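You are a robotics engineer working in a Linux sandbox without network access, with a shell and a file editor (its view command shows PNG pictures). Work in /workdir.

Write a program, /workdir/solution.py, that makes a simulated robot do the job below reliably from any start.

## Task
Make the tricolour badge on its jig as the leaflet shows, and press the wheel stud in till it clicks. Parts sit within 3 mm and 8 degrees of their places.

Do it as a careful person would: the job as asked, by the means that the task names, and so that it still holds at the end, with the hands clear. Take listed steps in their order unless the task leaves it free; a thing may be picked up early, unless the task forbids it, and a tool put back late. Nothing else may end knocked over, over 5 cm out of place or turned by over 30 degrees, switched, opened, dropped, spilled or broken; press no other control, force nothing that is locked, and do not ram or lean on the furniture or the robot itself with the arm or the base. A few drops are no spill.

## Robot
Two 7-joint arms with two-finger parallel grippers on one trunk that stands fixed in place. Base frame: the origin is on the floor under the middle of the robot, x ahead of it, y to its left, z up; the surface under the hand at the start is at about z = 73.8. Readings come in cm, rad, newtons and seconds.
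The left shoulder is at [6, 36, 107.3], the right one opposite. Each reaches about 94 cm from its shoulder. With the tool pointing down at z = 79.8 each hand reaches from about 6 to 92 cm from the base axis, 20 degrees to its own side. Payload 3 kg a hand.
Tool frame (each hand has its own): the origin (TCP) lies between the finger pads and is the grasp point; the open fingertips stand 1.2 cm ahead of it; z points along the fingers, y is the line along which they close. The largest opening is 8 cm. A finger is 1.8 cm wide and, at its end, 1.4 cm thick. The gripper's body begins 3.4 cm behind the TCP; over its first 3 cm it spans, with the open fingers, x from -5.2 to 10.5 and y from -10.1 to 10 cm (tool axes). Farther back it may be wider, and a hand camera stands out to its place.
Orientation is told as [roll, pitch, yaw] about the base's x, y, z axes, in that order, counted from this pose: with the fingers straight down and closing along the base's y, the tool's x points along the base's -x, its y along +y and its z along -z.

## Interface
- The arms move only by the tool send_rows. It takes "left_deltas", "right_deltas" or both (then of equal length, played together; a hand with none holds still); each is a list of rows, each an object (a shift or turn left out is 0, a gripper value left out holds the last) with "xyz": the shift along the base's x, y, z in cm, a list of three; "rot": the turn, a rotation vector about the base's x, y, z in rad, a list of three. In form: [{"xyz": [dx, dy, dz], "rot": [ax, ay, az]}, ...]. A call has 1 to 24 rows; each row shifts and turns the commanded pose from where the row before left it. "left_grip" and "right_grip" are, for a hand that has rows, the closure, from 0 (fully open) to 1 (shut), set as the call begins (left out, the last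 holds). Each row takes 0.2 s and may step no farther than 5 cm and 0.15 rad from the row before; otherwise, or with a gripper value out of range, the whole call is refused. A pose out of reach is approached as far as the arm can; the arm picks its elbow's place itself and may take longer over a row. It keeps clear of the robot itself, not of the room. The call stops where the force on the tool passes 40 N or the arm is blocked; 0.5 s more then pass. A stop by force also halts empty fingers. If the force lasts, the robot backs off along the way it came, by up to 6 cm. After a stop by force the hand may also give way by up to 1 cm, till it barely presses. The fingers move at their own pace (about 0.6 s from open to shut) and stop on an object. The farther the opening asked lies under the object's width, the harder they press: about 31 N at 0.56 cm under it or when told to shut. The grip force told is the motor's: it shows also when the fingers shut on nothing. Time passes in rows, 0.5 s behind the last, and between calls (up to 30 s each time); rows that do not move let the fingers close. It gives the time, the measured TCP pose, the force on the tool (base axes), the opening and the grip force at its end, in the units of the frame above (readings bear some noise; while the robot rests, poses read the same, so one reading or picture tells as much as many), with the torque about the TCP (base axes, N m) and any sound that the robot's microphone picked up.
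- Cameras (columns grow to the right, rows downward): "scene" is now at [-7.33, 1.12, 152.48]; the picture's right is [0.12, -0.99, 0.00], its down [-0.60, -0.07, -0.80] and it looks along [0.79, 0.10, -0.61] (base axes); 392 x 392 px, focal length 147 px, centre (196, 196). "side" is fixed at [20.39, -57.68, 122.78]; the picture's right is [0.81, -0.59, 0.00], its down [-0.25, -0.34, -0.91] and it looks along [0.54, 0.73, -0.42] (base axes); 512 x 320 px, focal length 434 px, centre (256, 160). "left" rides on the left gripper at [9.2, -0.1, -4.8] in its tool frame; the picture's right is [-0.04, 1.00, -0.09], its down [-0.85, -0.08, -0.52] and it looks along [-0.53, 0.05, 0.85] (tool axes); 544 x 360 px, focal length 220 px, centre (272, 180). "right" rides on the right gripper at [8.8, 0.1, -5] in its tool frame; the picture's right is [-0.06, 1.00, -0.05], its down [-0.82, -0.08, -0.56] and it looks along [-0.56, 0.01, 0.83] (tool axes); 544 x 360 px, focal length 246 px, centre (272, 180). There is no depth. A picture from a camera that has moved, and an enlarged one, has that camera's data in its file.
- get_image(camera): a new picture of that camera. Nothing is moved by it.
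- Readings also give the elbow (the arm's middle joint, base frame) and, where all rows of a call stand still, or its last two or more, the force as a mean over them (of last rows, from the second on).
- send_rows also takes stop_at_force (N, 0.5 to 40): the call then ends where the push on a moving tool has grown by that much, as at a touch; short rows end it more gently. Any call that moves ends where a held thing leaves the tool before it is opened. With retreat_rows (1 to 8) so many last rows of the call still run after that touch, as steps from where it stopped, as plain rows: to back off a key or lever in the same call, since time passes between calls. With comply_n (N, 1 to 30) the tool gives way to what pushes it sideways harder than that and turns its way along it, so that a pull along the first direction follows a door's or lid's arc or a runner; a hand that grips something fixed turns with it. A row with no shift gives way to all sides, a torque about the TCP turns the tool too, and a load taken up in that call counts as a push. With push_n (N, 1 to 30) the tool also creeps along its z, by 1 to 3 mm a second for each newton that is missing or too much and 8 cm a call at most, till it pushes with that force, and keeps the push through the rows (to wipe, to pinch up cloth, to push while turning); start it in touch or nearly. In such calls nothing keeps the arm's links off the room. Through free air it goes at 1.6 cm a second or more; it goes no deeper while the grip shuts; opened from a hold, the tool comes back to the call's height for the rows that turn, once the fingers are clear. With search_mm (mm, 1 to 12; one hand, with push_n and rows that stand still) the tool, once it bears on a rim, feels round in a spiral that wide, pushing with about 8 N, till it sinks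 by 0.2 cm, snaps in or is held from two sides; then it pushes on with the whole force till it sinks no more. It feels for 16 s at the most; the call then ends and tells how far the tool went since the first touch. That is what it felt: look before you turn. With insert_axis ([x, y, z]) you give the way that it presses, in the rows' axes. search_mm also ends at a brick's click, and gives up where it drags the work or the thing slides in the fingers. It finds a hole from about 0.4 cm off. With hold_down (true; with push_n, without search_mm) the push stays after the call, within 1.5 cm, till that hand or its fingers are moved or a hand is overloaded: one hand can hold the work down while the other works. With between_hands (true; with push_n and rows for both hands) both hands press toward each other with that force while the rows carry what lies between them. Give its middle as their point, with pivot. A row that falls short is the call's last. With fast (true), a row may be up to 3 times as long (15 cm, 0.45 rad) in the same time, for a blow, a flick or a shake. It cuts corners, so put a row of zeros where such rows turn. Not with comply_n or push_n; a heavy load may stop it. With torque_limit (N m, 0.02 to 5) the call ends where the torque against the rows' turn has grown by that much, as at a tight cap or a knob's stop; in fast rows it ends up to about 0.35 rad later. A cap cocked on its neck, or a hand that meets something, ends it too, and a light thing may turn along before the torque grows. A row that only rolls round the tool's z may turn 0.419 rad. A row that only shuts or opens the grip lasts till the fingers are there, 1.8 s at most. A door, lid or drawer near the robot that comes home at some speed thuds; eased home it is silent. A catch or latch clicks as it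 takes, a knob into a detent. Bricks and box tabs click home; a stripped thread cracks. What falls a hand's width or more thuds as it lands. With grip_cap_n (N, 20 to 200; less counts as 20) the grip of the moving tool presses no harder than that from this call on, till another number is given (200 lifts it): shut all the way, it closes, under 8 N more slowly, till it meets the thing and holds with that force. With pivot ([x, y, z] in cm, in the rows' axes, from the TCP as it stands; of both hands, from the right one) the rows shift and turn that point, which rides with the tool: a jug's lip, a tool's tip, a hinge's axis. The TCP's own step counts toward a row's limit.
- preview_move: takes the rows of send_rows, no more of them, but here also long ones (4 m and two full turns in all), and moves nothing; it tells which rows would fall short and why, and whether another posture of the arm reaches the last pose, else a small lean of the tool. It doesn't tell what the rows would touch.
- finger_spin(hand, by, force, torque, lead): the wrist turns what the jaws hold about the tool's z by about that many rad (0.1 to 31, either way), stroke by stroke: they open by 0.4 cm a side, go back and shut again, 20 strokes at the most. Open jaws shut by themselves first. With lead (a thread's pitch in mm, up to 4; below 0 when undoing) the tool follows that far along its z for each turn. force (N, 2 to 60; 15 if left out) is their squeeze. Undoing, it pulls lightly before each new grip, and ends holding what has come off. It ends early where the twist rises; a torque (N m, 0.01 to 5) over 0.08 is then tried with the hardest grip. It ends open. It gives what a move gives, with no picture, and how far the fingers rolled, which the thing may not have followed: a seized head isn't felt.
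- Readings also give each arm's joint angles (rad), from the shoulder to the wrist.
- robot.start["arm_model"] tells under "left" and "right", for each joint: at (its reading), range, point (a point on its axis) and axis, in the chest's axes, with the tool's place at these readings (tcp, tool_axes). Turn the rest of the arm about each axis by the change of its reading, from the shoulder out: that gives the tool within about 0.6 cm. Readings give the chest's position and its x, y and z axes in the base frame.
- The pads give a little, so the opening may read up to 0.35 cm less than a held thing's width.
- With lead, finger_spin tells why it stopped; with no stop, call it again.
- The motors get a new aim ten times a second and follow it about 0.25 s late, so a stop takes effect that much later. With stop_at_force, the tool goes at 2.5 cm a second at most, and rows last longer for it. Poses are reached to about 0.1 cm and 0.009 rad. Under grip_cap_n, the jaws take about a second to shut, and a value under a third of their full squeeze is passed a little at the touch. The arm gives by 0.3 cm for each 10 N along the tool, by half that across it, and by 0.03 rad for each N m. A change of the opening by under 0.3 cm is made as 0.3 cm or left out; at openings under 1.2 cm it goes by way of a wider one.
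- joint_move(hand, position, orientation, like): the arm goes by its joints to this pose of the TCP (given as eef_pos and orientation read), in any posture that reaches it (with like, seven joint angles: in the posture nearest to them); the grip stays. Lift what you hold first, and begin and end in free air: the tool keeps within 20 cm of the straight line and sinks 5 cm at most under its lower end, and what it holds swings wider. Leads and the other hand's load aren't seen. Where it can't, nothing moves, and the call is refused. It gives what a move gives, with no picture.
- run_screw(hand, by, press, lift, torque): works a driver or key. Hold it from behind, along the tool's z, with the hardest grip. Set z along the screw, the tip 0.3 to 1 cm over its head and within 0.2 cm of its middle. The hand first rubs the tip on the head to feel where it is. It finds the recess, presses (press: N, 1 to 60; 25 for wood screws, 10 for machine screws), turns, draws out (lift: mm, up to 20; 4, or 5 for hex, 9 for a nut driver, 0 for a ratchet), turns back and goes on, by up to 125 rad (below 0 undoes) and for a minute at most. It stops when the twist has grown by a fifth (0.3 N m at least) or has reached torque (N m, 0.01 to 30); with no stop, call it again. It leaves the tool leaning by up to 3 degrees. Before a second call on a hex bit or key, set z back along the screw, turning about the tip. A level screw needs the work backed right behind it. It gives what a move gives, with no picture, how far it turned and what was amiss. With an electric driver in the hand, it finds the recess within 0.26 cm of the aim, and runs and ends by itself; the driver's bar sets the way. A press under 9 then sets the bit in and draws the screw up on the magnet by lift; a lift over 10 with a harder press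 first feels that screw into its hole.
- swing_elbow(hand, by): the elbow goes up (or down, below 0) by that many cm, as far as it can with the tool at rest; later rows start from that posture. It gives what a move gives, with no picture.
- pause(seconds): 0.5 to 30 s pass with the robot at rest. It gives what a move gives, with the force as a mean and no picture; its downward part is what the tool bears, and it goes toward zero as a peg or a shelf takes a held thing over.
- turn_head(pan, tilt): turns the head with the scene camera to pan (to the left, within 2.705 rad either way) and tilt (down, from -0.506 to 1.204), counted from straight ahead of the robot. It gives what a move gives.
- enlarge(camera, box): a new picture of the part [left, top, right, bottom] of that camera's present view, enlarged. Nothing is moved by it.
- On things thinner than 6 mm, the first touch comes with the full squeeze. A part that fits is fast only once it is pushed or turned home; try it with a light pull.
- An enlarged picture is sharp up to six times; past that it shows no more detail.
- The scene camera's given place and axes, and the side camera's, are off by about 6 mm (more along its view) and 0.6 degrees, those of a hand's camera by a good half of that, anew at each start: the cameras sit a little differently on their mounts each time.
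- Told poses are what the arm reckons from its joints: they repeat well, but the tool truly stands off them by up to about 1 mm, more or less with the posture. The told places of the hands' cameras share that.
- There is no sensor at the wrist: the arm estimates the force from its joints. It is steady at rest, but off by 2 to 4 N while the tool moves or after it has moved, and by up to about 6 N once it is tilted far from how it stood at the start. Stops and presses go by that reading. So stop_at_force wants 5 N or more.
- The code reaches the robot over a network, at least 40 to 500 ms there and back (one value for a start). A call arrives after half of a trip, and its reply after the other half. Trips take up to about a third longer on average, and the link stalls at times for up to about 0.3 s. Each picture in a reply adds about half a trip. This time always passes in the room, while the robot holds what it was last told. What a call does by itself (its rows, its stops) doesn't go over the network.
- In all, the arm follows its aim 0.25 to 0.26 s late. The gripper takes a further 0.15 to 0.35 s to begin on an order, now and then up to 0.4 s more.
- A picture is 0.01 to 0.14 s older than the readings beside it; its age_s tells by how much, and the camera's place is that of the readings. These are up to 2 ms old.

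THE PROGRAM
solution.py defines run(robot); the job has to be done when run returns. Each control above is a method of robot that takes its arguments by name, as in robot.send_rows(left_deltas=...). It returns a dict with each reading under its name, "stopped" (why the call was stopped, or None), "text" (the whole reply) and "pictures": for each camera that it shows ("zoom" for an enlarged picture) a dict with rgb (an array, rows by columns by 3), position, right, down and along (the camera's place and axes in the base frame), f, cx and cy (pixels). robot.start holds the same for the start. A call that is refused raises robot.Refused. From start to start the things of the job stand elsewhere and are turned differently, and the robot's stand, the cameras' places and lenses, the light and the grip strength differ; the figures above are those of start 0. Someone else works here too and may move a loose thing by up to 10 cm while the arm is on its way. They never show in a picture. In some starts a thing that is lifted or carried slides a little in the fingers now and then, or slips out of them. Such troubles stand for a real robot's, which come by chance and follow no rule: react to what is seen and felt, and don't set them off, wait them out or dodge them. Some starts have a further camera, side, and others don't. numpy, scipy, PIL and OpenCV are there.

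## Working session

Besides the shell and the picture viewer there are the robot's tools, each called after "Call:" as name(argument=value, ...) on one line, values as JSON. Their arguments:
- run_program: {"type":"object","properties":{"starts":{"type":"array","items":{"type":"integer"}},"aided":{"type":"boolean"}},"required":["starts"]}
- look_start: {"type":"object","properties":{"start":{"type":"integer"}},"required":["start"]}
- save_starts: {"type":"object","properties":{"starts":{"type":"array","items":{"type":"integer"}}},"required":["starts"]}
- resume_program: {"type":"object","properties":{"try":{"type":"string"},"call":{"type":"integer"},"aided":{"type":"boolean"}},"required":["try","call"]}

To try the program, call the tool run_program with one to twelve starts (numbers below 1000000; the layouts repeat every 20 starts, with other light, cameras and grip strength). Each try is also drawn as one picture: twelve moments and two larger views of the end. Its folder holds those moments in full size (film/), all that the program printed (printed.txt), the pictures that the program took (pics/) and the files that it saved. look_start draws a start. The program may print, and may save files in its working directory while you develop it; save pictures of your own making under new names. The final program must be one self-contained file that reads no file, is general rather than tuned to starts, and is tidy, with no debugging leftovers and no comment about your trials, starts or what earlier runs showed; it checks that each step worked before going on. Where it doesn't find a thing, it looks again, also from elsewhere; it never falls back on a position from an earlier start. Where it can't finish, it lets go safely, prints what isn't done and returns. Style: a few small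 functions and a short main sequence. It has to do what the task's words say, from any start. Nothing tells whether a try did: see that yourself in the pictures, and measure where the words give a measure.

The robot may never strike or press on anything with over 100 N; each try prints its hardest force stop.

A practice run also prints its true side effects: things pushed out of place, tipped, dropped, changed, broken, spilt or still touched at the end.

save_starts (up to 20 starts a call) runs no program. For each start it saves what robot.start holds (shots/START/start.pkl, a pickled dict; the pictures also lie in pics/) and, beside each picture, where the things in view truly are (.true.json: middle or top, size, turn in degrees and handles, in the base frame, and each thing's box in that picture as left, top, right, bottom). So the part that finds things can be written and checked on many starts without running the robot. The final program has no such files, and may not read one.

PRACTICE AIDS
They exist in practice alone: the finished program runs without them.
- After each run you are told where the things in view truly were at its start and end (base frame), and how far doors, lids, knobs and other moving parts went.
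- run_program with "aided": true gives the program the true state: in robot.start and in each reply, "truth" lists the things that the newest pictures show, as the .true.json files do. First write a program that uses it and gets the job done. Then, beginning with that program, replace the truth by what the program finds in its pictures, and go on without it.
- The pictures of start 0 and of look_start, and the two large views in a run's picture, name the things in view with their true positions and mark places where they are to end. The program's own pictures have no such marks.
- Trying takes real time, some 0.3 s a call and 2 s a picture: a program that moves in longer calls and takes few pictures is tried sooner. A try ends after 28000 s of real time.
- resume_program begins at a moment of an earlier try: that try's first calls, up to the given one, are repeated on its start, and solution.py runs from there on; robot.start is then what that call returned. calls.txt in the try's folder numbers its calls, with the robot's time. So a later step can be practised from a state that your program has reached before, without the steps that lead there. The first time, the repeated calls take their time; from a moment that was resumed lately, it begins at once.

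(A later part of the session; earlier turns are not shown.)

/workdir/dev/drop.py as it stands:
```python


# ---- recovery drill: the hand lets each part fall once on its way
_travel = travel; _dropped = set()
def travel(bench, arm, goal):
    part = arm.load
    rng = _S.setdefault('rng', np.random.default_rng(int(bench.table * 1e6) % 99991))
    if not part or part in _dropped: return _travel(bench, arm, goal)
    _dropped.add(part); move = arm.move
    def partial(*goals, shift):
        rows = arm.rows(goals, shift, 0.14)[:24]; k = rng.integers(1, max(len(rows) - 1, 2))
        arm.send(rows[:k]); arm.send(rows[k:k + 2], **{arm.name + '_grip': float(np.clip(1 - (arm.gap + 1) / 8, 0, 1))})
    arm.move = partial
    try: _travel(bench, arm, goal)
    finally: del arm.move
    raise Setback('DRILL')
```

```bash
cd /workdir && wc -l src/*.py && cat build.sh && cat src/a_geometry.py src/b_shapes.py
```

```text
  166 src/a_geometry.py
  203 src/b_shapes.py
  254 src/c_vision.py
  177 src/d_arm.py
  169 src/e_bench.py
  276 src/f_job.py
 1245 total
#!/bin/sh
# usage: build.sh [dev [drop]]
cd /workdir; cat src/*.py > solution.py
if [ "$1" = dev ]; then (echo; cat dev/draw.py dev/debug.py) >> solution.py; fi
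if [ "$2" = drop ]; then cat dev/drop.py >> solution.py; fi
python -c "import solution"
"""Builds the tricolour badge on its jig: back, tails, fans, rosettes, wheel stud.

Every thing has a mesh, whose pose is fitted to the pictures of the hand cameras: first by its
colour, then by its edges. Lengths are in cm, angles in rad, poses are 4 x 4 matrices.
"""
import itertools
from collections import namedtuple
from functools import lru_cache

import cv2
import numpy as np
from numpy.lib.stride_tricks import sliding_window_view
from scipy.linalg import eigvalsh
from scipy.ndimage import gaussian_filter
from scipy.spatial.transform import Rotation

# ---------------------------------------------------------------- poses

DEG = np.pi / 180
UP = np.array([0.0, 0.0, 1.0])
DOWN = np.diag([-1.0, 1.0, -1.0, 1.0])

# How far a fit may shift a pose along x, y, z and turn it about them.
FREE = (1, 1, 1, 0.3, 0.3, 0.3)
LEVEL = (1, 1, 1, 0.002, 0.002, 0.3)
NEARLY_LEVEL = (1, 1, 1, 0.005, 0.005, 0.3)
UNTURNED = (1, 1, 1, 0.003, 0.003, 0.003)


def pose(shift=(0, 0, 0), rotvec=(0, 0, 0)):
    frame = np.eye(4)
    frame[:3, :3] = cv2.Rodrigues(np.array(rotvec, float))[0]
    frame[:3, 3] = shift
    return frame


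def shifted(x=0.0, y=0.0, z=0.0):
    return pose((x, y, z))


def turned(x=0.0, y=0.0, z=0.0):
    return pose(rotvec=(x, y, z))


def raised(frame, height):
    return shifted(z=height) @ frame


def distance(a, b):
    return np.linalg.norm(a[:3, 3] - b[:3, 3])


def inverse(frame):
    return np.linalg.inv(frame)


def apply(frame, points):
    return np.asarray(points) @ frame[:3, :3].T + frame[:3, 3]


def unit(vectors):
    return vectors / (np.linalg.norm(vectors, axis=-1, keepdims=True) + 1e-12)


def wrap(angle):
    return (angle + np.pi) % (2 * np.pi) - np.pi


def nudged(frame, step):
    """The pose shifted by step[:3] and turned about its own origin by step[3:], in base axes."""
    result = pose(rotvec=step[3:]) @ frame
    result[:3, 3] = frame[:3, 3] + step[:3]
    return result


def step_between(start, goal):
    turn = Rotation.from_matrix(goal[:3, :3] @ start[:3, :3].T).as_rotvec()
    return np.r_[goal[:3, 3] - start[:3, 3], turn]


# ---------------------------------------------------------------- meshes
# A solid is an array of closed loops (loop, corner, xyz); neighbouring loops are joined by faces.


def lathe(profile, sides=32):
    """Revolves (radius, height) pairs about z."""
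    a = np.arange(sides) * 2 * np.pi / sides
    return np.array([np.c_[r * np.cos(a), r * np.sin(a), np.full(sides, z)] for r, z in profile])


def capped(*loops):
    loops = np.array(loops, float)
    first, last = (np.broadcast_to(loop.mean(0), loop.shape) for loop in loops[[0, -1]])
    return np.array([first, *loops, last])


def level(outline, z):
    return np.c_[outline, np.full(len(outline), z)]


def prism(outline, bottom, top):
    return capped(level(outline, bottom), level(outline, top))


def mirrored(half):
    return list(half) + [(x, -y) for x, y in half[::-1] if y]


def rectangle(x0, x1, y0, y1):
    return [(x0, y0), (x1, y0), (x1, y1), (x0, y1)]


def box(x0, x1, y0, y1, bottom, top):
    return prism(rectangle(x0, x1, y0, y1), bottom, top)


def slab(x0, x1, y0, y1, bottom, top, radius):
    """A box with rounded edges."""
    x, z = (radius - arc(radius, np.arange(4) * 30 * DEG)).T
    rings = [*zip(z, bottom + x), *zip(x, top - z)]
    return capped(*(level(rectangle(x0 + d, x1 - d, y0 + d, y1 - d), height) for d, height in rings))


def arc(radius, angles):
    return np.c_[radius * np.cos(angles), radius * np.sin(angles)]


class Shape:
    """A rigid thing made of solids, with points sampled along their edges, and of covers, which only hide."""

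    def __init__(self, solids, spacing=0.15, covers=()):
        self.solids, self.covers = list(solids), list(covers)
        self.vertices, quads, edges = connect(self.solids + self.covers)
        self.middle = (self.vertices.min(0) + self.vertices.max(0)) / 2
        self.radius = np.linalg.norm(self.vertices - self.middle, axis=1).max()
        corners = self.vertices[quads]
        normals = np.cross(corners[:, 2] - corners[:, 0], corners[:, 3] - corners[:, 1])
        real, normals = np.linalg.norm(normals, axis=1) > 1e-7, unit(normals)
        self.triangles = np.concatenate([corners[real][:, :3], corners[real][:, [0, 2, 3]]])

        edges = edges[edges[:, 0] < sum(solid.size for solid in self.solids) / 3]
        edges = edges[np.sort(np.unique(self.vertices[edges[:, :2]].mean(1).round(4), axis=0, return_index=True)[1])]
        length = np.linalg.norm(self.vertices[edges[:, 1]] - self.vertices[edges[:, 0]], axis=1)
        cosine = normals[edges[:, 2:]].prod(1).sum(1)
        counts = np.ceil(length / spacing).astype(int) * (real[edges[:, 2:]].all(1) & (cosine < 0.9995) & (length > 0.03))
        share = np.concatenate([(np.arange(n) + 0.5) / n for n in counts if n])[:, None]
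        start, end = self.vertices[edges[:, :2].repeat(counts, 0).T]
        faces = edges[:, 2:].repeat(counts, 0)
        self.points, self.tangents = start + share * (end - start), unit(end - start)
        self.sharp = cosine.repeat(counts) < 0.8
        widths = 2 * np.linalg.norm(np.cross(corners.mean(1)[faces] - start[:, None], self.tangents[:, None]), axis=2)
        self.faces = normals[faces] * widths[..., None]


def connect(solids):
    """The solids' vertices, their faces as four vertex numbers, and their edges as two vertex and two face numbers."""
    vertices, quads, edges = np.empty((0, 3)), np.empty((0, 4), int), []
    for solid in solids:
        v = len(vertices) + np.arange(solid.size // 3).reshape(solid.shape[:2])
        w, f = np.roll(v, -1, 1), v[:-1] - len(vertices) + len(quads)
        vertices = np.r_[vertices, solid.reshape(-1, 3)]
        quads = np.r_[quads, np.dstack([v[:-1], w[:-1], w[1:], v[1:]]).reshape(-1, 4)]
        edges += [np.dstack([v[1:-1], w[1:-1], f[:-1], f[1:]]), np.dstack([v[:-1], v[1:], f, np.roll(f, 1, 1)])]
    return vertices, quads, np.concatenate([table.reshape(-1, 4) for table in edges])


# ---------------------------------------------------------------- the things of the job


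def pleats(inner, outer, angles):
    heights = np.where(np.arange(len(angles)) % 2, 0.7, 0.1)
    return np.stack([np.c_[arc(radius, angles), heights] for radius in (inner, outer)], 1)


def rosette_shape(count, radius, hub, hole, foot):
    return Shape([
        pleats(hub, radius + 0.07, np.linspace(0, 2 * np.pi, 2 * count + 1)),
        lathe([(foot, 0), (radius, 0), (radius, 0.087), (hub, 0.087)], 48),
        lathe([(hub, 0.087), (hub, 0.7), (hole + 0.08, 0.7), (hole, 0.62), (hole, -0.55),
               (foot - 0.12, -0.55), (foot, -0.43), (foot, 0)], 24)], 0.2)


def fan_shape():
    share = np.linspace(-1, 1, 27)
    inner, outer = arc(1.33, 0.967 * share), arc(3.95, 1.02 * share)
    sheet = np.stack([level(inner, 0), level(outer, 0), level(outer, 0.09), level(inner, 0.09)], 1)
    eyelet = lathe([(0.458, 0.65), (0.458, 0.705), (0.27, 0.705), (0.27, 0)], 20) + [FAN_EYELET, 0, 0]
    return Shape([pleats(1.34, 4.01, 0.988 * share), capped(*sheet), eyelet], 0.2)


def tail_shape():
    outline = mirrored([*arc(0.55, np.arange(4) * 30 * DEG), (-0.37, 0.58), (-1.8, 1), (-10, 1), (-9, 0)])
    eyelet = lathe([(0.27, 0), (0.27, -0.01), (0.53, -0.01), (0.53, 0.31), (0.27, 0.31), (0.27, 0.3)], 20)
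    return Shape([prism(outline, 0, 0.3), eyelet])


def back_shape():
    def pin(x, y, z, height):
        return lathe([(0, 0), (0.22, 0), (0.22, height - 0.11), (0.12, height), (0, height)], 12) + [x, y, z]

    bar = rectangle(0.75, 1.45, -1.8, 1.8)
    return Shape([
        lathe([(0.34, 0), (2.7, 0), (2.7, 0.69), (0.44, 0.69), (0.34, 0.6), (0.34, 0)], 48),
        prism(mirrored([(-1.5, 2.33), (-3.37, 2.58), (-3.97, 0.81)]), 0.003, 0.22),
        capped(level(rectangle(0.87, 1.33, -1.68, 1.68), -0.6), level(bar, -0.48), level(bar, 0)),
        *(pin(x, y, 0.69, 0.56) for x, y in arc(FAN_EYELET, FAN_TURNS)),
        *(pin(*seat[:3, 3], 0.46) for seat in TAIL_SEATS.values()),
        *(apply(turned(z=a + np.pi), box(1.56, 2.62, -0.03, 0.03, 0.69, 1.1)) for a in FAN_TURNS)])


def stud_shape():
    return Shape([lathe([(0.29, 0), (1.2, 0), (1.2, 0.7), (1.1, 0.8), (0, 0.8)]),
                  lathe([(0, -2.6), (0.17, -2.6), (0.29, -2.48), (0.29, 0)], 20),
                  lathe([(0.85, 0.8), (0.85, 0.805), (0, 0.805)])], 0.1)


def slotted_block(origin):
    outer, slot = rectangle(-3.57, 2.29, -2.25, 2.25), rectangle(0.68, 1.46, -1.85, 1.85)
    return np.array([level(slot, -0.8), level(outer, -0.8), level(outer, 0), level(slot, 0), level(slot, -0.8)]) + origin


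def jig_shape():
    steps = mirrored([(0.8, 1.5), (0.8, 1.22), (0.68, 1.1), (0.2, 1.1)])
    rest = capped(*[[(-0.4, y, -0.8), (0.4, y, -0.8), (0.4, y, z), (-0.4, y, z)] for z, y in steps])
    return Shape([slab(-15.15, 4.83, -6.8, 6.8, -JIG_HEIGHT, -0.79, 0.28), slotted_block(0),
                  *(apply(seat @ shifted(-7.5, 0, -0.235), rest) for seat in TAIL_SEATS.values())], 0.25)


def tail_board_shape():
    risers = [box(x - 0.37, x + 0.37, y - 0.7, y + 0.7, 0.9, 1.8) for x in (-1.4, -8.0) for y in (-4.8, 0, 4.8)]
    return Shape([slab(-10.75, 10.75, -7.5, 7.5, 0, 0.95, 0.15), slotted_block([7.2, 0, 1.75]), *risers], 0.3)


def rosette_board_shape():
    def tube(x, y, outer, inner, top):
        return lathe([(inner, 0.9), (outer, 0.9), (outer, top), (inner, top), (inner, 0.9)], 16) + [x, y, 0]

    holders = [tube(-6.2, -4.8, 1.7, 1.33, 1.88), tube(1.4, -4.8, 1.1, 0.73, 1.88), tube(7.6, -4.8, 0.8, 0.36, 3.7),
               *(tube(x, 4.8, 0.8, 0, 1.8) for x in (-7.2, -0.4, 6.4))]
    return Shape([slab(-10.75, 10.75, -9.5, 9.5, 0, 0.95, 0.15), *holders], 0.3)


def fingers_shape(gap):
    pad = [(-0.9, -0.57), (0.9, -0.57), (0.9, 0.86), (0.66, 1.2), (-0.66, 1.2), (-0.9, 0.86)]
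    link = capped(level(rectangle(-0.9, 0.9, 0.78, 1.44), -0.57),
                  *(level(rectangle(-1.05, 1.05, 1.76, 2.55), z) for z in (-2.23, -3.4)))
    finger = [prism(pad, 0, 0.95)[..., [0, 2, 1]], prism(pad, 0.95, 1.44)[..., [0, 2, 1]], link]
    return Shape([(solid + [0, gap / 2, 0]) * [1, side, 1] for side in (1, -1) for solid in finger], 0.1)


JIG_HEIGHT = 3.5
FAN_EYELET = 2.145
FAN_TURNS = np.array([0, 120, -120]) * DEG
TAIL_SEATS = {"green": pose((-2.94, -1.91, 0.22), (0, 0, 14 * DEG)),
              "white": pose((-3.44, 0, 0.22)),
              "orange": pose((-2.94, 1.91, 0.22), (0, 0, -14 * DEG))}


LEANS = (0, -10, 10, -20, 20, -30, 30, -45, 45)

# A grip is the tool's pose in the part's frame, the width between the pads, how little it is liked,
# and whether it is fine enough to seat the part with; other grips only lay it down elsewhere.
Grip = namedtuple("Grip", "frame width cost fine")


def pinches(point, heading, width, cost=0.0, leans=LEANS, fine=(-10, 20), depth=1.2):
    """Grips with the pads, depth cm ahead of the TCP, on a point: from above or leaning, and either way round."""
    return [Grip(pose(point, (0, 0, (heading + half) * DEG)) @ DOWN @ turned(y=lean * DEG) @ shifted(z=-depth),
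                 width, cost + abs(lean) / 20, fine[0] <= lean <= fine[1]) for lean in leans for half in (0, 180)]


def headings(step, start=0, end=360):
    return [turned(z=a * DEG) for a in np.arange(start, end, step)]


def tilts(*angles):
    """No tilt, and each of these angles in every direction."""
    rings = [arc(a * DEG, np.arange(0, 360, 60 / k) * DEG) for k, a in enumerate(angles, 1)]
    return [np.eye(4)] + [turned(x, y) for ring in rings for x, y in ring]


class Thing:
    """Something to be found. It lies with one of its turns and leans, its middle about level cm over the table."""

    def __init__(self, name, shape, look, turns, leans=(np.eye(4),), level=2.0, slack=LEVEL):
        self.name, self.shape, self.look, self.level, self.slack = name, shape, look, level, slack
        self.attitudes = [lean @ turn for lean in leans for turn in turns]
        self.outlines = turns[::1 + (len(turns) - 1) // 24]
        self.pose = None

    def middle(self):
        return apply(self.pose, self.shape.middle)


class Part(Thing):
    """A part of the badge. It belongs on any one of its seats, which are poses in its support's frame.

    It is let go at release, counted from the seat. Its anchor is the point that goes onto a pin or into a hole.
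    Its host is the loose rosette, if any, that has the hole; once well in that, it goes onward cm farther.
    """

    def __init__(self, *thing, support, seats, grips, pleated=False, anchor=(0, 0, 0), host=None, onward=0.0,
                 rest=None, release=shifted(z=0.08)):
        super().__init__(*thing, slack=FREE)
        self.support, self.seats, self.grips, self.pleated = support, seats, grips, pleated
        self.anchor, self.host, self.onward, self.rest, self.release = anchor, host, onward, rest, release
        self.tried = []

    def times_tried(self, tool):
        """How often the hand has set out for about that pose on account of this part."""
        return sum(distance(tool, other) < 3 and np.sum(tool[:3, :3] * other[:3, :3]) > 2.8 for other in self.tried)

    def apart(self, a, b):
        """How far two poses of the part are from each other, where it is most."""
        return np.linalg.norm(apply(a - b, self.shape.vertices), axis=1).max()


def back_part(jig):
    rim = [grip for z in (0.05, 0.3) for heading in (0, -12, 12)
           for grip in pinches((0, 0, z), heading, 5.36, 2 * z + abs(heading) / 20)]
    pins = [grip for a in FAN_TURNS for grip in pinches((*arc(-1.07, a)[0], 0.85), a / DEG, 4.0, cost=2.5)]
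    return Part("back", back_shape(), "black", headings(10), tilts(11, 22),
                support=jig, seats=[np.eye(4)], grips=rim + pins)


def tail_part(colour, back):
    grips = [grip for x in (-5.7, -4.6, -9.0) for grip in pinches((x, 0, 0.03), 0, 2.0, abs(x + 5.7), fine=(-10, 10))]
    return Part(colour + " tail", tail_shape(), colour, headings(3), support=back, seats=[TAIL_SEATS[colour]],
                grips=grips, rest=apply(TAIL_SEATS[colour], (-7.5, 0, 0)), release=pose((0, 0, 0.08), (0, 5 * DEG, 0)))


def fan_part(back):
    grips = [grip for z in (0.12, 0.36) for a in (0, -13, 13, -26, 26)
             for grip in pinches((*arc(2.46, a * DEG)[0], z), 90 + a, 2.96, 2 * z + abs(a) / 15)]
    return Part("fan", fan_shape(), "orange pleats", headings(3), tilts(14), support=back,
                seats=[pose((0, 0, 0.69), (0, 0, a)) for a in FAN_TURNS], grips=grips, pleated=True, anchor=(FAN_EYELET, 0, 0))


def rosette_part(name, shape, look, pleat_count, width, back, height, host=None):
    grips = [grip for z in (0.15, 0.35) for heading in range(0, 180, 15)
             for grip in pinches((0, 0, z), heading, width, 2 * z)]
    pitch = 360 / pleat_count
    return Part(name, shape, look, headings(pitch / 4, 0, pitch), tilts(8, 16, 24, 32), support=back,
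                seats=[shifted(z=height) @ turn for turn in headings(pitch)], grips=grips, pleated=True, host=host)


def stud_part(back, rosette):
    """The stud is round, so its frame is always rolled to have y level; its grips close along y or along the shank."""
    leans = (0, -20, -30, -40, -45, -50, -55, -70, -90, -110, -125, -140, 50, 70, 90, 110, 125, 140)
    across = [grip for depth in (0.6, 0.95) for grip in pinches((0, 0, 0.4), 0, 2.4, depth, leans, (-55, 0), depth)]
    askew = [Grip(turned(z=a * DEG) @ grip.frame, 2.4, grip.cost + 2, False) for a in (-13, 13) for grip in across]
    lengthwise = [Grip(turned(y=-90 * DEG) @ grip.frame, 3.4, grip.cost + 7, False) for grip in pinches((-0.9, 0, 0), 90, 3.4, depth=0.6)]
    lying = [turn @ turned(y=a * DEG) for a in (90, 70) for turn in headings(7.5)]
    return Part("wheel stud", stud_shape(), "navy", lying + [np.eye(4), DOWN],
                support=back, seats=[shifted(z=2.79) @ turn for turn in headings(10)], grips=across + askew + lengthwise,
                host=rosette, onward=1.65, release=shifted(z=0.3))


def badge_parts(jig):
    """The parts in the leaflet's order."""
    back = back_part(jig)
    large = rosette_part("large rosette", rosette_shape(28, 2.73, 0.896, 0.694, 1.234), "white pleats",
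                         28, 5.5, back, 1.39)
    small = rosette_part("small rosette", rosette_shape(20, 1.82, 0.543, 0.343, 0.645), "green",
                         20, 3.7, back, 2.09, large)
    return [back, *(tail_part(colour, back) for colour in TAIL_SEATS), *(fan_part(back) for _ in FAN_TURNS),
            large, small, stud_part(back, small)]
```

```bash
cd /workdir && cat src/c_vision.py src/d_arm.py
```

```text
# ---------------------------------------------------------------- pictures

CONFIRMED, FOUND, SURE = 0.33, 0.38, 0.5  # scores of a fit
GAMMA = 2.2
NARROW = 2.5
MAP_CELL = 0.25


class View:
    """A picture, its camera, and the (shape, pose) pairs that may stand in front of things."""

    def __init__(self, picture, correction=np.eye(4), blockers=()):
        self.rgb = np.asarray(picture["rgb"], np.float32)
        self.light = cv2.GaussianBlur(self.rgb ** GAMMA, (0, 0), 0.8)
        self.camera = camera_pose(picture) @ correction
        self.eye = self.camera[:3, 3]
        self.f = picture["f"]
        self.centre = np.array([picture["cx"], picture["cy"]]) - 0.5
        self.size = np.array(self.rgb.shape[1::-1])
        self.blockers = list(blockers)

    def project(self, points):
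        local = (points - self.eye) @ self.camera[:3, :3]
        return self.centre + self.f * local[..., :2] / np.maximum(local[..., 2:], 0.1)

    def scale(self, point):
        """Pixels per cm at a point."""
        return self.f / max((point - self.eye) @ self.camera[:3, 2], 0.1)

    def contains(self, pixels, margin=3):
        return ((pixels > margin) & (pixels < self.size - 1 - margin)).all(-1)

    def on_level(self, pixels, z):
        """Where the rays through pixels meet the height z."""
        rays = (pixels - self.centre) / self.f @ self.camera[:3, :2].T + self.camera[:3, 2]
        return self.eye + rays * (z - self.eye[2]) / np.minimum(rays[..., 2:], -1e-3)


def camera_pose(picture):
    frame = pose(picture["position"])
    axes = np.array([picture["right"], picture["down"], picture["along"]]).T
    frame[:3, :3] = Rotation.from_matrix(axes).as_matrix()
    return frame


def hidden(points, triangles, eye):
    """Which points lie behind one of the triangles, seen from the eye."""
    corners = triangles - eye
    sides = np.cross(corners, np.roll(corners, 1, 1))
    volume = (sides[:, 0] * corners[:, 1]).sum(1)
    sides = (sides[abs(volume) > 1e-6] / volume[abs(volume) > 1e-6, None, None]).astype(np.float32)
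    rays = (points - eye - 0.03 * unit(points - eye)).astype(np.float32)
    a, b, c = (rays @ sides[:, k].T for k in range(3))
    return ((a >= 0) & (b >= 0) & (c >= 0) & (a + b + c > 1)).any(1)


def visible_edges(shape, frame, view, most=3000):
    """Numbers of the shape's edge points that should show in the view."""
    eye = apply(inverse(frame), view.eye)
    world = apply(frame, shape.points)
    widths = np.einsum("nkj,nj->nk", shape.faces, unit(eye - shape.points)) * view.scale(world.mean(0))
    outline, crease = widths.prod(1) < 0, shape.sharp & (abs(widths).min(1) > NARROW)
    chosen = np.flatnonzero((outline | crease) & view.contains(view.project(world)))
    chosen = chosen[chosen * 0.618034 % 1 * len(chosen) < most]
    for other, place in view.blockers + [(shape, frame)]:
        chosen = chosen[~hidden(world[chosen], apply(place, other.triangles), view.eye)]
    return chosen


def match_edges(view, points, tangents, reach):
    """Searches across each edge point, up to reach cm, for a step in colour.

    Returns the pixels found, the directions searched, and a weight from 0 to 1 for the contrast.
    """
    pixels = view.project(points)
    along = unit(view.project(points + 0.01 * tangents) - pixels)
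    across = along[:, ::-1] * [1, -1]
    span = max(reach * view.scale(points.mean(0)), 2.0)
    offsets = np.arange(-int(span) - 2, int(span) + 3)
    line = pixels[:, None] + offsets[:, None] * across[:, None]
    profile = sum(cv2.remap(view.light, (line + k * along[:, None]).astype(np.float32), None,
                            cv2.INTER_LINEAR, borderMode=cv2.BORDER_REPLICATE) for k in (-1.5, 0, 1.5)) / 3
    slope, step = (np.linalg.norm(p[:, 2:] - p[:, :-2], axis=2) / 2 for p in (profile, profile ** (1 / GAMMA)))
    before, peak, after = slope[:, :-2], slope[:, 1:-1], slope[:, 2:]
    where = offsets[2:-2] + (after - before) / np.maximum(2 * (2 * peak - before - after), 1e-6)
    contrast = np.where((peak >= before) & (peak > after), np.maximum(step[:, 1:-1] - 1.0, 0), 0)
    best = np.argmax(np.sqrt(contrast) * np.exp(-(offsets[2:-2] / span) ** 2), 1)
    where, contrast = (table[np.arange(len(best)), best] for table in (where, contrast))
    where = np.where(contrast > 0, where, span)
    return pixels + where[:, None] * across, across, contrast / (contrast + 3)


def fit_edges(terms, slack, reaches):
    """Finds the numbers x that best lay shapes on the edges in their views.

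    Each term is (shape, view, place), where place(x) is the shape's pose; slack tells how far each
    number may be off 0. Also returns a score: the share of the edges that is really there, in the
    direction where it is least.
    """
    x, stiffness = np.zeros(len(slack)), 1 / np.square(slack)
    for number, reach in enumerate(reaches):
        if number % 3 == 0:
            shown = [visible_edges(shape, place(x), view) for shape, view, place in terms]
        rows = [edge_equations(*term, index, x, reach) for term, index in zip(terms, shown) if len(index) > 10]
        if not rows:
            return x, 0.0
        error, jacobian, weight, pixel, across = (np.concatenate(column) for column in zip(*rows))
        for _ in range(6):
            trust = weight / (1 + (error / np.maximum(reach / 3, pixel / 2)) ** 2) / 0.1 ** 2
            normal = jacobian.T @ (trust[:, None] * jacobian) + np.diag(stiffness)
            step = -np.linalg.solve(normal, jacobian.T @ (trust * error) + stiffness * x)
            x, error = x + step, error + jacobian @ step
    support = weight * np.exp(-(error / np.maximum(0.03, pixel)) ** 2)
    return x, eigvalsh(across.T * support @ across, across.T @ across + 4 * np.eye(2))[0]


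def edge_equations(shape, view, place, index, x, reach):
    """Per edge point: its misfit in cm, how that changes with x, its weight, a pixel's size, and its normal."""
    frame, points = place(x), shape.points[index]
    found, across, weight = match_edges(view, apply(frame, points), shape.tangents[index] @ frame[:3, :3].T, reach)
    pixel = np.full(len(points), 1 / view.scale(apply(frame, points.mean(0))))

    def misfit(trial):
        return ((view.project(apply(place(trial), points)) - found) * across).sum(1) * pixel

    error = misfit(x)
    return error, np.stack([misfit(x + step) - error for step in 1e-4 * np.eye(len(x))], 1) / 1e-4, weight, pixel, across


def fit_pose(shape, frame, view, reaches=(0.2, 0.15, 0.1, 0.06, 0.04, 0.04), slack=FREE):
    x, score = fit_edges([(shape, view, lambda x: nudged(frame, x))], slack, reaches)
    return nudged(frame, x), score


def edge_field(view, shrink):
    """Per pixel of the shrunk picture: its edge's direction as a doubled angle, sized by its clearness."""
    small = cv2.resize(np.sqrt(view.rgb + 8), None, fx=shrink, fy=shrink, interpolation=cv2.INTER_AREA)
    slope = cv2.Sobel(small, -1, 1, 0) + 1j * cv2.Sobel(small, -1, 0, 1)
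    field = (slope ** 2).sum(2) / ((abs(slope) ** 2).sum(2) + 12)
    return gaussian_filter(field, 1.0).astype(np.complex64)


def rank_poses(shape, guesses, view, radius, grain):
    """Slides each guess up to radius cm across the view, in steps of grain, to where its edges agree best."""
    middle = apply(guesses[0], shape.middle)
    shrink, steps = 1 / (grain * view.scale(middle)), int(radius / grain)
    windows = sliding_window_view(np.pad(edge_field(view, shrink), (steps, steps + 1)), (2 * steps + 1,) * 2)
    ranked = []
    for guess in guesses:
        index = visible_edges(shape, guess, view, 400)
        points = apply(guess, shape.points[index])
        pixels = view.project(points)
        along = unit(view.project(points + 0.01 * shape.tangents[index] @ guess[:3, :3].T) - pixels) @ [1, 1j]
        columns, rows = ((pixels + 0.5) * shrink).astype(int).T
        votes = np.tensordot(-np.conj(along ** 2).astype(np.complex64), windows[rows, columns], 1).real / (len(index) + 10)
        down, right = np.unravel_index(votes.argmax(), votes.shape)
        ranked.append((votes.max(), pose(view.camera[:3, :2] @ [right - steps, down - steps] * grain) @ guess))
    return [frame for _, frame in sorted(ranked, key=lambda entry: -entry[0])]


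def best_pose(shape, guesses, view, radius, depth, slack=FREE):
    """The best fit, and its score, from guesses that may be off by radius across and by depth along the view."""
    middle = apply(guesses[0], shape.middle)
    ray, grain = unit(middle - view.eye), min(shape.radius / 45, 3.5 / view.scale(middle))
    fits = []
    for guess in rank_poses(shape, guesses, view, radius, grain)[:24]:
        deeper = [pose(k * ray) @ guess for k in depth * np.array([0, -1, -2 / 3, -1 / 3, 1 / 3, 2 / 3, 1])]
        start = rank_poses(shape, deeper, view, 5 * grain, grain)[0]
        fits.append(fit_pose(shape, start, view, np.geomspace(3 * grain, 0.04, 6), slack))
    return max((fit_pose(shape, frame, view, slack=slack) for frame, _ in sorted(fits, key=score_of)[-3:]), key=score_of)


def follow(shape, guess, attitudes, view, radius, slack=FREE, lying=True):
    """The shape's pose near the guess, turned like it or like one of the attitudes; None if it isn't there.

    What is lying counts as level unless a tilt fits the picture clearly better.
    """
    frame, score = best_pose(shape, [guess], view, radius, radius, slack)
    if score < SURE:
        guesses = [pose(apply(guess, shape.middle)) @ attitude @ pose(-shape.middle) for attitude in attitudes]
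        frame, score = max((frame, score), best_pose(shape, guesses, view, radius, 1.3 * radius, slack), key=score_of)
    if lying and frame[2, 2] > np.cos(15 * DEG):
        flat = pose(apply(frame, shape.middle), (0, 0, np.arctan2(frame[1, 0], frame[0, 0]))) @ pose(-shape.middle)
        flat, flat_score = fit_pose(shape, flat, view, slack=LEVEL)
        if flat_score > 0.93 * score:
            frame, score = flat, max(score, flat_score)
    return frame if score > (CONFIRMED if radius <= 1 and distance(frame, guess) < 0.3 else FOUND) else None


def score_of(fit):
    return fit[1]


def likeness(rgb, look):
    """How much each pixel has that look, from 0 to 1; rgb is counted in multiples of the table's colour."""
    def ramp(value, low, high):
        return np.clip((value - low) / (high - low), 0, 1)

    r, g, b = np.moveaxis(rgb + 0.02, 2, 0)
    grey = ramp((rgb.min(2) + 0.02) / (rgb.max(2) + 0.02), 0.66, 0.8)
    ripple = abs(np.log(g) - gaussian_filter(np.log(g), 1.5))
    ripple = ramp(gaussian_filter(np.minimum(ripple, 0.12), 1.5), 0.015, 0.07)
    return {"green": ramp(g / np.maximum(r, b), 1.2, 1.6),
            "navy": ramp(b / np.maximum(r, g), 1.15, 1.55),
            "teal": ramp(b / r, 1.3, 1.8),
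            "orange": ramp(r / g, 1.45, 1.75) * ramp(r, 0.8, 1.6),
            "walnut": ramp(r / g, 1.35, 1.55) * ramp(g, 1.2, 0.8),
            "wood": ramp(r / b, 1.2, 1.45) * ramp(r / g, 1.65, 1.45),
            "white": grey * ramp(g, 1.0, 1.7),
            "black": grey * ramp(g, 0.9, 0.4),
            "white pleats": grey * ripple * ramp(g, 0.4, 0.7),
            "orange pleats": ramp(r / g, 1.5, 2.0) * ripple}[look]


def paint(canvas, triangles, values):
    """Fills triangles, given in pixels, so that the highest value stays on top."""
    for k in np.argsort(values):
        cv2.fillConvexPoly(canvas, np.clip(16 * triangles[k], -1e6, 1e6).astype(np.int32), float(values[k]), shift=4)
    return canvas


def from_above(view, others, z):
    """Lays the view on the height z: the places, their colours against the table's, and which are in sight."""
    places = np.dstack(np.meshgrid(np.arange(25, 105, MAP_CELL), np.arange(-75, 75, MAP_CELL), z))
    pixels = view.project(places).astype(np.float32)
    sight = np.ones(view.rgb.shape[:2], np.float32)
    for shape, frame in view.blockers + others:
        paint(sight, view.project(apply(frame, shape.triangles)), np.zeros(len(shape.triangles)))
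    rgb = cv2.remap(view.rgb, pixels, None, cv2.INTER_LINEAR, borderMode=cv2.BORDER_REPLICATE)
    sight = cv2.remap(cv2.erode(sight, np.ones((5, 5))), pixels, None, cv2.INTER_NEAREST)
    bare = (sight > 0) & (rgb.min(2) > 0.66 * rgb.max(2))
    wooden = gaussian_filter((rgb[..., 0] > 1.5 * rgb[..., 2]) * sight, 3 / MAP_CELL) > 0.1
    table = rgb[bare & wooden] if (bare & wooden).sum() > 500 else view.rgb.reshape(-1, 3)
    return places, rgb / (np.percentile(table, 45, axis=0) + 1), sight


def propose(thing, view, others, table, least):
    """Rough poses, the likeliest first, where a patch has the thing's look and outline."""
    places, rgb, sight = from_above(view, others, table + thing.level)
    like, scores = likeness(rgb, thing.look) * sight, []
    half = int((thing.shape.radius + 1.5) / MAP_CELL)
    outlines = [turn @ pose(-thing.shape.middle) for turn in thing.outlines]
    for outline in outlines:
        corners = apply(outline, thing.shape.triangles)[..., :2] / MAP_CELL + half
        inside = paint(np.zeros((2 * half + 1,) * 2, np.float32), corners, np.ones(len(corners)))
        around = cv2.dilate(inside, np.ones((9, 9))) - inside
        scores.append(cv2.filter2D(like, -1, inside / inside.sum() - around / around.sum(), borderType=cv2.BORDER_CONSTANT))
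    best, which = np.max(scores, 0), np.argmax(scores, 0)
    while best.max() > least:
        column, row = cv2.minMaxLoc(best)[3]
        yield pose(places[row, column]) @ outlines[which[row, column]]
        cv2.circle(best, (column, row), half - 3, 0, -1)


# ---------------------------------------------------------------- room to move


class Setback(Exception):
    """A step didn't work; it may be tried again."""


class Relief:
    """The height of the table and of what stands on it, from (shape, pose) pairs."""
    CORNER, CELL, SIZE = np.array([15.0, -80.0]), 0.1, np.array([1100, 1600])

    def __init__(self, table, standing):
        triangles = np.concatenate([apply(frame, shape.triangles) for shape, frame in standing])
        self.heights = paint(np.full(self.SIZE[::-1], table, np.float32),
                             (triangles[..., :2] - self.CORNER) / self.CELL, triangles[..., 2].max(1))

    def clearance(self, frame, points):
        """How far the points, given in that frame, stay above it."""
        points = apply(frame, points)
        columns, rows = np.clip(np.rint((points[:, :2] - self.CORNER) / self.CELL).astype(int), 0, self.SIZE - 1).T
        return (points[:, 2] - self.heights[rows, columns]).min()


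def lattice(step, *spans):
    """Points on the faces of a box."""
    points = np.stack(np.meshgrid(*(np.linspace(a, b, 2 + int((b - a) / step)) for a, b in spans)), -1).reshape(-1, 3)
    return points[(points[:, :, None] == np.array(spans)).any((1, 2))]


HAND_BODY = np.concatenate([lattice(0.9, *spans) for spans in (
    ((-1.8, 1.8), (-10.3, 10.3), (-5, -3.2)), ((-2.6, 2.6), (-10.5, 10.5), (-7, -5)),
    ((-3.4, 3.4), (-10.5, 10.5), (-10, -7)), ((-5.4, -2.5), (-2.3, 2.3), (-9, -3.6)),
    ((3.4, 8), (-0.8, 0.8), (-9, -6)), ((8, 10.9), (-2.2, 2.2), (-7, -4.1)),
    ((8, 12.8), (-2.2, 2.2), (-9, -6)), ((-5.5, 5.5), (-5.5, 5.5), (-26, -10.5)))])


@lru_cache(None)
def hand_points(gap, margin=0.0):
    """Points on the hand in the tool frame, with a margin round the fingers."""
    finger = np.concatenate([lattice(0.25, (-x - margin, x + margin), (y0, y1 + margin), z) for x, y0, y1, z in (
        (0.66, 0, 1.44, (1.1, 1.2)), (0.9, 0, 1.44, (-0.6, 0.9)), (1.0, 0.8, 1.9, (-1.6, -1.0)), (1.05, 1.3, 2.55, (-3, -1.9)))])
    finger[:, 1] += gap / 2
    return np.concatenate([finger, finger * [1, -1, 1], HAND_BODY])


# ---------------------------------------------------------------- arms


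class Arm:
    """One arm with its gripper and its camera. Its load is the part in its fingers, at held in the tool frame."""

    def __init__(self, robot, name):
        self.robot, self.name, self.reading = robot, name, robot.start
        model = robot.start["arm_model"][name]
        self.shoulder = np.add(robot.start["chest position"], model["point"][0])
        self.mid_roll = np.mean(model["range"][6])
        self.home = pose((44, 1.1 * self.shoulder[1], self.shoulder[2])) @ DOWN
        self.lens = robot.start["pictures"][name]
        self.mount = inverse(self.tool) @ camera_pose(self.lens)
        self.correction = np.eye(4)
        self.load, self.held = None, None

    @property
    def tool(self):
        turn = Rotation.from_euler("xyz", self.reading[self.name + "_orientation"])
        return pose(self.reading[self.name + "_eef_pos"], turn.as_rotvec()) @ DOWN

    @property
    def gap(self):
        return self.reading[self.name + "_finger_gap"]

    @property
    def push(self):
        return self.reading[self.name + "_ft_force"][2]

    def carrying_to(self, frame):
        """The tool pose that brings the load to that pose."""
        return frame @ inverse(self.held)

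    def easy_yaw(self, frame):
        return np.arctan2(*(frame[:2, 3] - self.shoulder[:2])[::-1]) - self.mid_roll

    def coordinates(self, frame):
        """A tool pose as position, lean and yaw, the yaw counted within the wrist's range."""
        x, y, z = frame[:3, 2]
        lean = unit(np.array([y, -x, 0])) * np.arctan2(np.hypot(x, y), -z)
        upright = turned(*-lean) @ frame @ DOWN
        yaw = self.easy_yaw(frame) + wrap(np.arctan2(upright[1, 0], upright[0, 0]) - self.easy_yaw(frame))
        return np.r_[frame[:3, 3], lean[:2], yaw]

    def strain(self, frame):
        """How awkward a tool pose is; infinite where it is out of reach."""
        to_wrist = frame[:3, 3] - 20.7 * frame[:3, 2] - self.shoulder
        along = to_wrist @ frame[:3, 2]
        stretch = np.hypot(along, np.sqrt(to_wrist @ to_wrist - along ** 2) - 8.8)
        roll = abs(self.coordinates(frame)[5] - self.easy_yaw(frame))
        return max(stretch - 67, 0) / 4 + (roll / 2.7) ** 4 if stretch < 71.3 and roll < 2.8 else np.inf

    def path(self, start, goal, shift, turn):
        """Poses from start to goal, at most shift cm and turn rad apart."""
        a, b = self.coordinates(start), self.coordinates(goal)
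        count = 1 + int(max(np.linalg.norm((b - a)[:3]) / shift, (np.linalg.norm((b - a)[3:5]) + abs(b - a)[5]) / turn))
        return [pose(c[:3], (*c[3:5], 0)) @ turned(z=c[5]) @ DOWN for c in np.linspace(a, b, count + 1)]

    def rows(self, goals, shift, turn):
        """Rows through the goals, with a row at rest at each corner."""
        poses = [p for start, goal in zip([self.tool, *goals], goals) for p in self.path(start, goal, shift, turn)]
        steps = [step_between(a, b) for a, b in zip(poses, poses[1:])]
        return [{"xyz": step[:3].tolist(), "rot": step[3:].tolist()} for step in steps]

    def reaches(self, *goals):
        try:
            reply = self.robot.preview_move(**{self.name + "_deltas": self.rows(goals, 60, 1.4)})
        except self.robot.Refused:
            return False
        return "fall short" not in reply["text"]

    def command(self, control, **arguments):
        """Runs a control that moves the arm, and returns why it was stopped, if it was."""
        try:
            self.reading = control(**arguments)
        except self.robot.Refused as refusal:
            raise Setback(refusal) from None
        return self.reading["stopped"]

    def send(self, rows, **options):
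        return self.command(self.robot.send_rows, **{self.name + "_deltas": rows}, **options)

    def move(self, *goals, shift=3.0):
        rows = self.rows(goals, shift, 0.14)
        for first in range(0, len(rows), 24):
            if self.send(rows[first:first + 24]):
                raise Setback(self.reading["stopped"])

    def feel(self, goal, shift, force=8):
        """Moves slowly to the goal, or till the tool meets that force; tells whether it got there."""
        return not self.send(self.rows([goal], shift, 0.14)[:24], stop_at_force=force)

    def creep(self, goal, height):
        """Feels its way down to the goal from that height, in stages that each make up for the last one's miss."""
        return all(self.feel(raised(goal, z), 0.12) for z in np.linspace(height, 0, 2 + int(height / 0.3)))

    def park(self, height):
        """Goes home by way of that height, and brings the elbow back upright."""
        self.move(raised(self.tool, max(height - self.tool[2, 3], 0)), self.home, shift=4.5)
        if abs(self.reading[self.name + "_elbow"][1] - self.shoulder[1]) > 10:
            self.command(self.robot.joint_move, hand=self.name, position=self.home[:3, 3].tolist(), orientation=[0, 0, 0],
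                         like=[0, -0.5, 0, 2.6, 0, 1.1, 0])

    def set_gap(self, gap):
        self.send([{}], grip_cap_n=20, **{self.name + "_grip": float(np.clip(1 - gap / 8, 0, 1))})

    def look(self, points, margin, blockers=()):
        """A view enlarged to the points and margin cm round them."""
        whole = View(self.lens, inverse(camera_pose(self.lens)) @ self.tool @ self.mount @ self.correction)
        pixels = np.clip(whole.project(points), 0, whole.size)
        share = (np.ptp(pixels, axis=0) + 2 * margin * whole.scale(points.mean(0))) / whole.size
        size = whole.size * np.clip(share.max(), 1 / 6, 1)
        corner = np.clip((pixels.min(0) + pixels.max(0) - size) / 2, 0, whole.size - size)
        reply = self.robot.enlarge(camera=self.name, box=[int(round(v)) for v in (*corner, *(corner + size))])
        return View(reply["pictures"]["zoom"], self.correction, [(fingers_shape(self.gap), self.tool), *blockers])

    def calibrate(self):
        """Finds where the camera really sits, from how it sees the open fingers."""
        self.set_gap(8)
        fingers = fingers_shape(self.gap)
        for yaw in (0, 0.5, -0.5):
            self.move(self.home @ turned(z=yaw), shift=4.5)
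            view = self.look(apply(self.tool, fingers.vertices[fingers.vertices[:, 2] > -1]), 1.5)
            view.blockers = []
            seen, score = best_pose(fingers, [self.tool @ shifted(0.5 * k, 0, -0.3 * k) for k in range(-4, 5)], view, 1.5, 0.3, UNTURNED)
            if score > CONFIRMED:
                self.correction = inverse(view.camera) @ self.tool @ inverse(seen) @ view.camera
                return
        raise Setback(f"the {self.name} camera doesn't show its fingers")
```

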